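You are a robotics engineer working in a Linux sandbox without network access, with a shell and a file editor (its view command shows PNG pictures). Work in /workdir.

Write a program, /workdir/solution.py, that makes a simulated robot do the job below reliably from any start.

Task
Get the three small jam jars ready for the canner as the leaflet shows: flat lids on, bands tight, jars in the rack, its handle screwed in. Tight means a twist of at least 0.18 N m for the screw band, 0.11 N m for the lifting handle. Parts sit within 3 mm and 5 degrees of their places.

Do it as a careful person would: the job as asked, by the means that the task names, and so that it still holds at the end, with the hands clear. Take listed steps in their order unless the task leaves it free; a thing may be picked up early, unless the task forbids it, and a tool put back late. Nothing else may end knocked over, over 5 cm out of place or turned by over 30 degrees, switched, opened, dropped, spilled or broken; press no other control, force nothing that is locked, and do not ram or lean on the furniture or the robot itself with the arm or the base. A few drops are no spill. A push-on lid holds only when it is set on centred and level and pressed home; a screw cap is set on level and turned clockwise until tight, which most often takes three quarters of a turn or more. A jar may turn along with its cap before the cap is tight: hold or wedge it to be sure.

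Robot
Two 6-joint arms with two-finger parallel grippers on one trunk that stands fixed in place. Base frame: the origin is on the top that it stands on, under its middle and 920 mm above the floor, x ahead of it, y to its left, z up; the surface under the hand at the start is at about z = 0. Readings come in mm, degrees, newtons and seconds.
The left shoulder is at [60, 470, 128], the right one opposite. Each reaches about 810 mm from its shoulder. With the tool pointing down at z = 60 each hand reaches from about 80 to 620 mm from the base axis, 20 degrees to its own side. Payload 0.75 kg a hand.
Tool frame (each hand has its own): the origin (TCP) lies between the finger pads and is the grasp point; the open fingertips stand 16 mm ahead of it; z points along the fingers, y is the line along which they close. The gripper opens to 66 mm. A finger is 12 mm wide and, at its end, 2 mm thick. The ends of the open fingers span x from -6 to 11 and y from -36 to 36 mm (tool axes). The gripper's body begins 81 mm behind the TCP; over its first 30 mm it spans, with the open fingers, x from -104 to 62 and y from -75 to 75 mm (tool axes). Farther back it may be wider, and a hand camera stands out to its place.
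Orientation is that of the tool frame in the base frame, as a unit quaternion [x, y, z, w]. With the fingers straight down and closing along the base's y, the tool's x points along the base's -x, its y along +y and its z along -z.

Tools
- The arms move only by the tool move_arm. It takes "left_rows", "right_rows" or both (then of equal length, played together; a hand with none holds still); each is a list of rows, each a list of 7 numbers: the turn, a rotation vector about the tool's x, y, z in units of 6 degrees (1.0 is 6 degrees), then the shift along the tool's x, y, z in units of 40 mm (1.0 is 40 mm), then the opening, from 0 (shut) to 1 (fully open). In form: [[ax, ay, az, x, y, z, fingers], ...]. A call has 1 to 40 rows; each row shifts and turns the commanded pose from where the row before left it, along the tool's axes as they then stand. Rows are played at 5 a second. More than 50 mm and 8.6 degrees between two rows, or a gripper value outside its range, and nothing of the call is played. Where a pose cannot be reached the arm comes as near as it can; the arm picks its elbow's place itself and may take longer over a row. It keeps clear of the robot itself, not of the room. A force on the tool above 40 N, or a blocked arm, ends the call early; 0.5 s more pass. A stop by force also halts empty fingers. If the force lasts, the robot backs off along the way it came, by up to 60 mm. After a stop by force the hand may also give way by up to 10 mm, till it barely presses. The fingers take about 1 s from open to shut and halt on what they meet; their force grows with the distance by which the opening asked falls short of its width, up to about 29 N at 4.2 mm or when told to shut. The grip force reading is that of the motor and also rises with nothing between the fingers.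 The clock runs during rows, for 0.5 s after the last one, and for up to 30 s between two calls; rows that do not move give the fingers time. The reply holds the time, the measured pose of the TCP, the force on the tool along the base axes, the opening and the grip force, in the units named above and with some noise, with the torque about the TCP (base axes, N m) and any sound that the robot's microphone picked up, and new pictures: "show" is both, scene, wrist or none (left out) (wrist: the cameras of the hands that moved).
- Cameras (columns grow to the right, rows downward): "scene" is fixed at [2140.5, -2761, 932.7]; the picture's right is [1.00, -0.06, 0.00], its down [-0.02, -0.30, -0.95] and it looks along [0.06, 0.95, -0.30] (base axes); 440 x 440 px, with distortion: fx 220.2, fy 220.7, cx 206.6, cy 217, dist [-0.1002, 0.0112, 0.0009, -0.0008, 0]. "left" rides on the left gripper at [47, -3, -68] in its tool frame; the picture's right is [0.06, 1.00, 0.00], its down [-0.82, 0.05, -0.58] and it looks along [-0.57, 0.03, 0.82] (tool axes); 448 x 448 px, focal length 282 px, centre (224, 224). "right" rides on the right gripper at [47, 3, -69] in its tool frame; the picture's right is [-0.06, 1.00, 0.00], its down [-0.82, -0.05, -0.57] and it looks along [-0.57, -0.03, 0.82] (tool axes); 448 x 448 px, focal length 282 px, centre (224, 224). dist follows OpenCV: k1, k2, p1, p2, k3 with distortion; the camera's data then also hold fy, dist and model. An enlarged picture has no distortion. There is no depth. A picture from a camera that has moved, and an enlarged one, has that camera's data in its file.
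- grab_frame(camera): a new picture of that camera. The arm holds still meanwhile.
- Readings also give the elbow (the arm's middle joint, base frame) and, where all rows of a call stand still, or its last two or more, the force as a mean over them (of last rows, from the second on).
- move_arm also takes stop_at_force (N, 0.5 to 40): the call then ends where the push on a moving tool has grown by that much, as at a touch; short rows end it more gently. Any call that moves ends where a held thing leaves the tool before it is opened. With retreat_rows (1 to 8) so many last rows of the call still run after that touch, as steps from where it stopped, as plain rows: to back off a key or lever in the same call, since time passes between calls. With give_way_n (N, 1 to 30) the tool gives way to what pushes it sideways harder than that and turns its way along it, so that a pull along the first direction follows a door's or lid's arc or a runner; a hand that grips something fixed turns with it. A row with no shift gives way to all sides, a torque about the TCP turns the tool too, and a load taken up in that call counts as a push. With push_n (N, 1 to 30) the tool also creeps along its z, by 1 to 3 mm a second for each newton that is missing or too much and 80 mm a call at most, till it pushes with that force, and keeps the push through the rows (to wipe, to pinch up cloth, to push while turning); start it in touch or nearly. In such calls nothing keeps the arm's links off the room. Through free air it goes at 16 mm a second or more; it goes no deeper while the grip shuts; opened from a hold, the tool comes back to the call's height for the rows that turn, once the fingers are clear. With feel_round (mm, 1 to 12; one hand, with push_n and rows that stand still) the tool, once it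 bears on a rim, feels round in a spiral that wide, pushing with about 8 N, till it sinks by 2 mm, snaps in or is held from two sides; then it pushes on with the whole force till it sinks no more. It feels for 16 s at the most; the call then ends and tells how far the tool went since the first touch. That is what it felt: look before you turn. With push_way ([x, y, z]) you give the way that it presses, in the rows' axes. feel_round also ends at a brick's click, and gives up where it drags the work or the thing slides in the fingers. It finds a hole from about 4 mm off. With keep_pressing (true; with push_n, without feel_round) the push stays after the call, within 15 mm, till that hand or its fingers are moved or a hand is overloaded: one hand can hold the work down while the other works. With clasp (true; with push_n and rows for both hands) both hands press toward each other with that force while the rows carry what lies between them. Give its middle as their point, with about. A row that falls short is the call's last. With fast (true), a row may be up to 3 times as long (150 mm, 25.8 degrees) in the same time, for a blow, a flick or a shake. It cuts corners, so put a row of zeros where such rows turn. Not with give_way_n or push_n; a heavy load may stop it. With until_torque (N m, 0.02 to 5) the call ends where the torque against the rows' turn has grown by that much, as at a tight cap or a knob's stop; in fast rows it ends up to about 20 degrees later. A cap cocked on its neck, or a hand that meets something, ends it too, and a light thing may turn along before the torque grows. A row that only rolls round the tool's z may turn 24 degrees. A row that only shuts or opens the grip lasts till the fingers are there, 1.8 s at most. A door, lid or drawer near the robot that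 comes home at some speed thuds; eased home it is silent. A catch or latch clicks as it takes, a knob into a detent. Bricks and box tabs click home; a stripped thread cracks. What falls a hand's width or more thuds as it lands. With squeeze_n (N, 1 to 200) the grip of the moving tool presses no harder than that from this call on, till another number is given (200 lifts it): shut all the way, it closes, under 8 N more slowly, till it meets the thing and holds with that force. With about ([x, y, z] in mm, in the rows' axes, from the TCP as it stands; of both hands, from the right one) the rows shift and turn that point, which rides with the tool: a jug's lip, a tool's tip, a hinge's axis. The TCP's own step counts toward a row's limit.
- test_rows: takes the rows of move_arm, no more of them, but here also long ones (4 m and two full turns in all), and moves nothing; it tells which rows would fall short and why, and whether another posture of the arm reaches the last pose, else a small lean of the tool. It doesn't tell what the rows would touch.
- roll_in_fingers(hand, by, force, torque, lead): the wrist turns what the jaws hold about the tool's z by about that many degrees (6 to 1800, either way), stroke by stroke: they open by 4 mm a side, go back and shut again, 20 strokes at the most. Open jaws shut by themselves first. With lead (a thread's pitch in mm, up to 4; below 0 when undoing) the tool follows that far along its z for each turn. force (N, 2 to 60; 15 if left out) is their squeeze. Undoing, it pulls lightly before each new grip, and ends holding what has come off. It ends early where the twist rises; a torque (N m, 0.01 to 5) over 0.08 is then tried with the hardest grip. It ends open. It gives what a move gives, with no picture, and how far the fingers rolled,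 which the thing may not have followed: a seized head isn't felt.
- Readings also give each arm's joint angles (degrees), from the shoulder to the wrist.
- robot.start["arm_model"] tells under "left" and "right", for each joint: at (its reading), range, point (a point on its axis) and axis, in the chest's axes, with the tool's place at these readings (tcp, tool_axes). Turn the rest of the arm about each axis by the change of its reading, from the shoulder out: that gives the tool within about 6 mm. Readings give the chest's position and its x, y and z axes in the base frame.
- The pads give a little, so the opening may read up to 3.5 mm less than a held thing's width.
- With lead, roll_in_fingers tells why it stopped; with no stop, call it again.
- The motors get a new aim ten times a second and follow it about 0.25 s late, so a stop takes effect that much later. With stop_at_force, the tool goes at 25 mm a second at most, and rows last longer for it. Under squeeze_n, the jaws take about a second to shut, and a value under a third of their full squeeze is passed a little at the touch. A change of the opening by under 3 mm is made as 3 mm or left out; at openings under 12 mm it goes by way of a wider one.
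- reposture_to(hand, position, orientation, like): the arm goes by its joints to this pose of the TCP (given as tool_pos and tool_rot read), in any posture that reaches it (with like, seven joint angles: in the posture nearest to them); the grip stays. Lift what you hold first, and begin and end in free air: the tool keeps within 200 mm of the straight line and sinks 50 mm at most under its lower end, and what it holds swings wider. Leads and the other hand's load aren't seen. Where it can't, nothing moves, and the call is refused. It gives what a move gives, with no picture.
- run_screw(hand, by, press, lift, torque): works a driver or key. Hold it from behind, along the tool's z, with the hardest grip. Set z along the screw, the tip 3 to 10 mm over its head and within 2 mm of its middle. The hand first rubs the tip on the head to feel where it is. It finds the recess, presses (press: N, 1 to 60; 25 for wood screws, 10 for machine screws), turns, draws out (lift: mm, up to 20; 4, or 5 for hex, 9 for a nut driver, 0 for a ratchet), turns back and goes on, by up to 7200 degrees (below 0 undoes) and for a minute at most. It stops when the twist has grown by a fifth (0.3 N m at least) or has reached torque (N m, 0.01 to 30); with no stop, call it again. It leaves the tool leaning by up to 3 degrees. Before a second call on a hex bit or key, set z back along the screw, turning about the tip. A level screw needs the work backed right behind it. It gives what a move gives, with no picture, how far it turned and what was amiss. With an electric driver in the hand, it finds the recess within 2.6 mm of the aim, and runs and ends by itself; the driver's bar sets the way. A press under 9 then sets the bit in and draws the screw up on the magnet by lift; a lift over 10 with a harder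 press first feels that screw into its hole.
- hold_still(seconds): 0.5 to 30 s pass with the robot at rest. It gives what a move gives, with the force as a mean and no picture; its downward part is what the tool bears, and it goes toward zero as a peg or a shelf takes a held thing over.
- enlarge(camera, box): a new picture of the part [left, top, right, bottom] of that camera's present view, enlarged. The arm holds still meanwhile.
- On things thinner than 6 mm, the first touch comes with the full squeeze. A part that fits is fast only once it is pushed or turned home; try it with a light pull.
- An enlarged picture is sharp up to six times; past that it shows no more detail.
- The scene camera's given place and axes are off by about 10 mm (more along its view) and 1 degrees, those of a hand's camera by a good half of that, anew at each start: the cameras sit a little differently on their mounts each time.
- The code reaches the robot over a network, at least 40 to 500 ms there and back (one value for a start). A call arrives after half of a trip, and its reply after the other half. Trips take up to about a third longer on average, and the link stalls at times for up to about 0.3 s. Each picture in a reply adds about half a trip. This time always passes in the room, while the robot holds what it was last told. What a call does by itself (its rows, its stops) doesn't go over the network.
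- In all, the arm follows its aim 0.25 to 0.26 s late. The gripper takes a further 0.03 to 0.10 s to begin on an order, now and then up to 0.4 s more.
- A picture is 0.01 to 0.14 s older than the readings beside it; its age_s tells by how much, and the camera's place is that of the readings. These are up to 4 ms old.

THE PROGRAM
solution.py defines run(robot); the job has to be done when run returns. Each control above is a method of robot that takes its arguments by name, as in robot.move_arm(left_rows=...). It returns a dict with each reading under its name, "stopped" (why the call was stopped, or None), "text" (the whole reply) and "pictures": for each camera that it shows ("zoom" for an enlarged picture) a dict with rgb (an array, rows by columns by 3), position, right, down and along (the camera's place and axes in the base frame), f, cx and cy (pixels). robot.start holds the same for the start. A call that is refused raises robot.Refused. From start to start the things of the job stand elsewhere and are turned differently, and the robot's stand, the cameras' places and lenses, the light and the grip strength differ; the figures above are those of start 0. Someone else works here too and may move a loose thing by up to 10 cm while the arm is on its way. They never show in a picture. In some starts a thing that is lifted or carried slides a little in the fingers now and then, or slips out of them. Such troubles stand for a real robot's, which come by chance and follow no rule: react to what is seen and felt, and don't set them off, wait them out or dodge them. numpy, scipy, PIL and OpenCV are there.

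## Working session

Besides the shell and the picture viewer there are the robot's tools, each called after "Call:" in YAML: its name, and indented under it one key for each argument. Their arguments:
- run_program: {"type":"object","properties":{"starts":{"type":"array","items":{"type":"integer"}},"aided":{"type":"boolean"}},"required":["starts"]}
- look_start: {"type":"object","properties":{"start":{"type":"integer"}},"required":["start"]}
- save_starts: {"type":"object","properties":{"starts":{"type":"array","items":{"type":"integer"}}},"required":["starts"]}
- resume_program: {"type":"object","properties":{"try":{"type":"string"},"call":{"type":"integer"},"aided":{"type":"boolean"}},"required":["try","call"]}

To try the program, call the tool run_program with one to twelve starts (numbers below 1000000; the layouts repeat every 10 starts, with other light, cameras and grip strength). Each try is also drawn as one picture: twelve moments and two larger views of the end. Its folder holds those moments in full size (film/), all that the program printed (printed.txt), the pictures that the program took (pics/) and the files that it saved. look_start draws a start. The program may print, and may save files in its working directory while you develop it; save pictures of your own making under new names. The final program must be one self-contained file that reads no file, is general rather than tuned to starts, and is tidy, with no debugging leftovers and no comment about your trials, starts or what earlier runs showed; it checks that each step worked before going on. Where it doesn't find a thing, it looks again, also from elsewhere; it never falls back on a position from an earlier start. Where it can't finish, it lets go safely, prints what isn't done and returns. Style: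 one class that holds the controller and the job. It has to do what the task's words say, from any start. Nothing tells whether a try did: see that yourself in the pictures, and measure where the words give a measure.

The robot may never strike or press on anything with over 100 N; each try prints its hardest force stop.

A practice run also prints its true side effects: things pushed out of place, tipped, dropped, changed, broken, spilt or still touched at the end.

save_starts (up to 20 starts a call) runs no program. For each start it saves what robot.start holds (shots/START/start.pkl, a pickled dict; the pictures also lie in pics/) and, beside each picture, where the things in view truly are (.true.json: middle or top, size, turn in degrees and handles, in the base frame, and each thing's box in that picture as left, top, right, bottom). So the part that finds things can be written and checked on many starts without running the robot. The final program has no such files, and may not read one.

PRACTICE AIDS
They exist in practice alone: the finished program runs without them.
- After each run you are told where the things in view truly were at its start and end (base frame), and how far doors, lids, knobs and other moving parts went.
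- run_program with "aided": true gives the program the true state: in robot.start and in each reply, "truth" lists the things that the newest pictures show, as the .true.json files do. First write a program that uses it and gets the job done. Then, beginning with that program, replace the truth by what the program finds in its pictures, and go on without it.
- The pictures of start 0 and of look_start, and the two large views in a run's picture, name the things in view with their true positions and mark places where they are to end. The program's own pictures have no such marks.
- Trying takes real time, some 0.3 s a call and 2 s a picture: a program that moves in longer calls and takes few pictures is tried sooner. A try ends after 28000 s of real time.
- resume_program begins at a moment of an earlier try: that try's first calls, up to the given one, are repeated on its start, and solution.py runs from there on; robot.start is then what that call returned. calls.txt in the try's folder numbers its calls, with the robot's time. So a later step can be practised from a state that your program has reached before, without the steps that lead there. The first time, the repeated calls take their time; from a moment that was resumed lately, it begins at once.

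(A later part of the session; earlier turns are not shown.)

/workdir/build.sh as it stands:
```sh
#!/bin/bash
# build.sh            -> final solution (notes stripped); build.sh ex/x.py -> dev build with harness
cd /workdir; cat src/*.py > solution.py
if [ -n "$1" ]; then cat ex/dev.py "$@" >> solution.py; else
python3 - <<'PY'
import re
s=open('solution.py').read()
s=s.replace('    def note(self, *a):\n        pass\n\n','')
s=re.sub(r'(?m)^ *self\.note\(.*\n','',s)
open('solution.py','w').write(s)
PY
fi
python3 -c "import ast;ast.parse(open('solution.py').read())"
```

Call:
resume_program:
  try: "038_start402"
  call: 764
  aided: true

```text
start 402: the program ran to its end; ended at 1921 s after 177 calls; force stops 0; side effects: none; picture: runs/042_start402/film.png
truly, at the start (base frame, mm): canning rack middle [144.0, -30.0, 17.0], turned 90.0 degrees; jam board middle [161.0, -232.0, 20.0], turned 91.0 degrees; band board middle [110.0, 191.0, 12.0], turned 80.0 degrees
truly, at the end (base frame, mm): canning rack middle [144.0, -30.0, 17.0], turned 90.0 degrees; small jam jar middle [95.0, -32.0, 46.0], turned -47.0 degrees; flat lid middle [169.0, -71.0, 84.0], turned -66.0 degrees; small jam jar middle [168.0, -72.0, 46.0], turned -177.0 degrees; flat lid middle [96.0, -32.0, 84.0], turned -83.0 degrees; screw band middle [95.0, -32.0, 81.0], turned 169.0 degrees; screw band middle [168.0, 10.0, 81.0], turned -105.0 degrees; screw band middle [168.0, -72.0, 81.0], turned -145.0 degrees; lifting handle middle [125.0, -173.0, 75.0], turned 91.0 degrees; band board middle [110.0, 191.0, 12.0], turned 80.0 degrees; jam board middle [161.0, -232.0, 20.0], turned 91.0 degrees; canning rack leaflet middle [-169.0, 137.0, 133.0], turned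 88.0 degrees
jar at [ 99.55 -30.67  73.69]
held {'small jam jar': (180.0, -46.0, 1, [142.0, 219.0]), 'flat lid': (219.0, -82.0, 1, [216.0, 221.0]), 'screw band': (216.0, 170.0, 1, [208.0, 224.0])}
  M -0.08 -0.08 -0.22 -0.21 -0.25 -0.37 -0.31 -0.33 -0.31 -0.28 -0.37 -0.28 -0.36 -0.33 -0.29 -0.21 -0.24 -0.16 -0.11 -0.13 -0.08 -0.09 -0.04 -0.06 -0.04 -0.04 -0.03 -0.08 -0.06 -0.06 -0.09 -0.04
  q 0.0 0.1 0.1 0.2 0.3 0.5 0.6 0.7 1.0 1.5 1.5 1.5 1.9 2.0 2.7 2.9 3.2 3.6 4.5 4.6 5.0 5.0 5.7 5.8 5.7 6.2 6.2 6.7 6.7 7.3 7.4 8.0
after ccw {'small jam jar': (179.0, -45.0, 1, [141.0, 218.0]), 'flat lid': (218.0, -80.0, 1, [215.0, 220.0]), 'screw band': (215.0, 178.0, 1, [207.0, 223.0])}
  M 0.03 0.02 0.11 0.11 0.07 0.07 0.11 0.06 0.12 0.14 0.14 0.15 0.14 0.21 0.26 0.17 0.23 0.25 0.32 0.29 0.40 0.42 0.35 0.45 0.45 0.48
  q 0.0 0.2 0.7 1.1 1.4 2.0 2.3 2.5 3.1 3.3 3.8 3.9 4.2 4.4 5.2 5.3 5.7 5.8 6.0 6.2 6.7 7.2 7.3 7.6 8.0 8.4
after cw {'small jam jar': (181.0, -45.0, 1, [143.0, 220.0]), 'flat lid': (220.0, -81.0, 1, [217.0, 223.0]), 'screw band': (217.0, 171.0, 1, [209.0, 225.0])}
back {'small jam jar': (46.0, -47.0, 0, [8.0, 84.0]), 'flat lid': (84.0, -83.0, 0, [82.0, 86.0]), 'screw band': (81.0, 169.0, 0, [74.0, 89.0])}
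```

```bash
cd /workdir && ./build.sh && md5sum solution.py old/final_v2.py
```

```text
d74d1cb963161656ac935d901aa5da6d  solution.py
d74d1cb963161656ac935d901aa5da6d  old/final_v2.py
```

```bash
cd /workdir && md5sum solution.py old/final_v2.py runs/038_start400/solution.py && python3 tools/lint.py && grep -n "^import\|^from\|^class \|print(" solution.py; grep -niE "open\(|pickle|truth|debug|trial|runs/|self\.note" solution.py
```

```text
d74d1cb963161656ac935d901aa5da6d  solution.py
d74d1cb963161656ac935d901aa5da6d  old/final_v2.py
d74d1cb963161656ac935d901aa5da6d  runs/038_start400/solution.py
1942 lines
2:import contextlib
3:import itertools
4:from types import SimpleNamespace
6:import cv2
7:import numpy as np
8:from scipy.spatial.distance import cdist
9:from scipy.spatial.transform import Rotation
886:class Setback(Exception):
929:class Canner:
1770:        print("Twist reached on the %s: %.2f N m" % (kind, reached))
1887:                    print("Could not put down the %s: %s" % (part.kind, setback))
1931:                print("Setback:", setback)
1935:            print("Not done:", words)
1937:            print("The jars are ready for the canner.")
```

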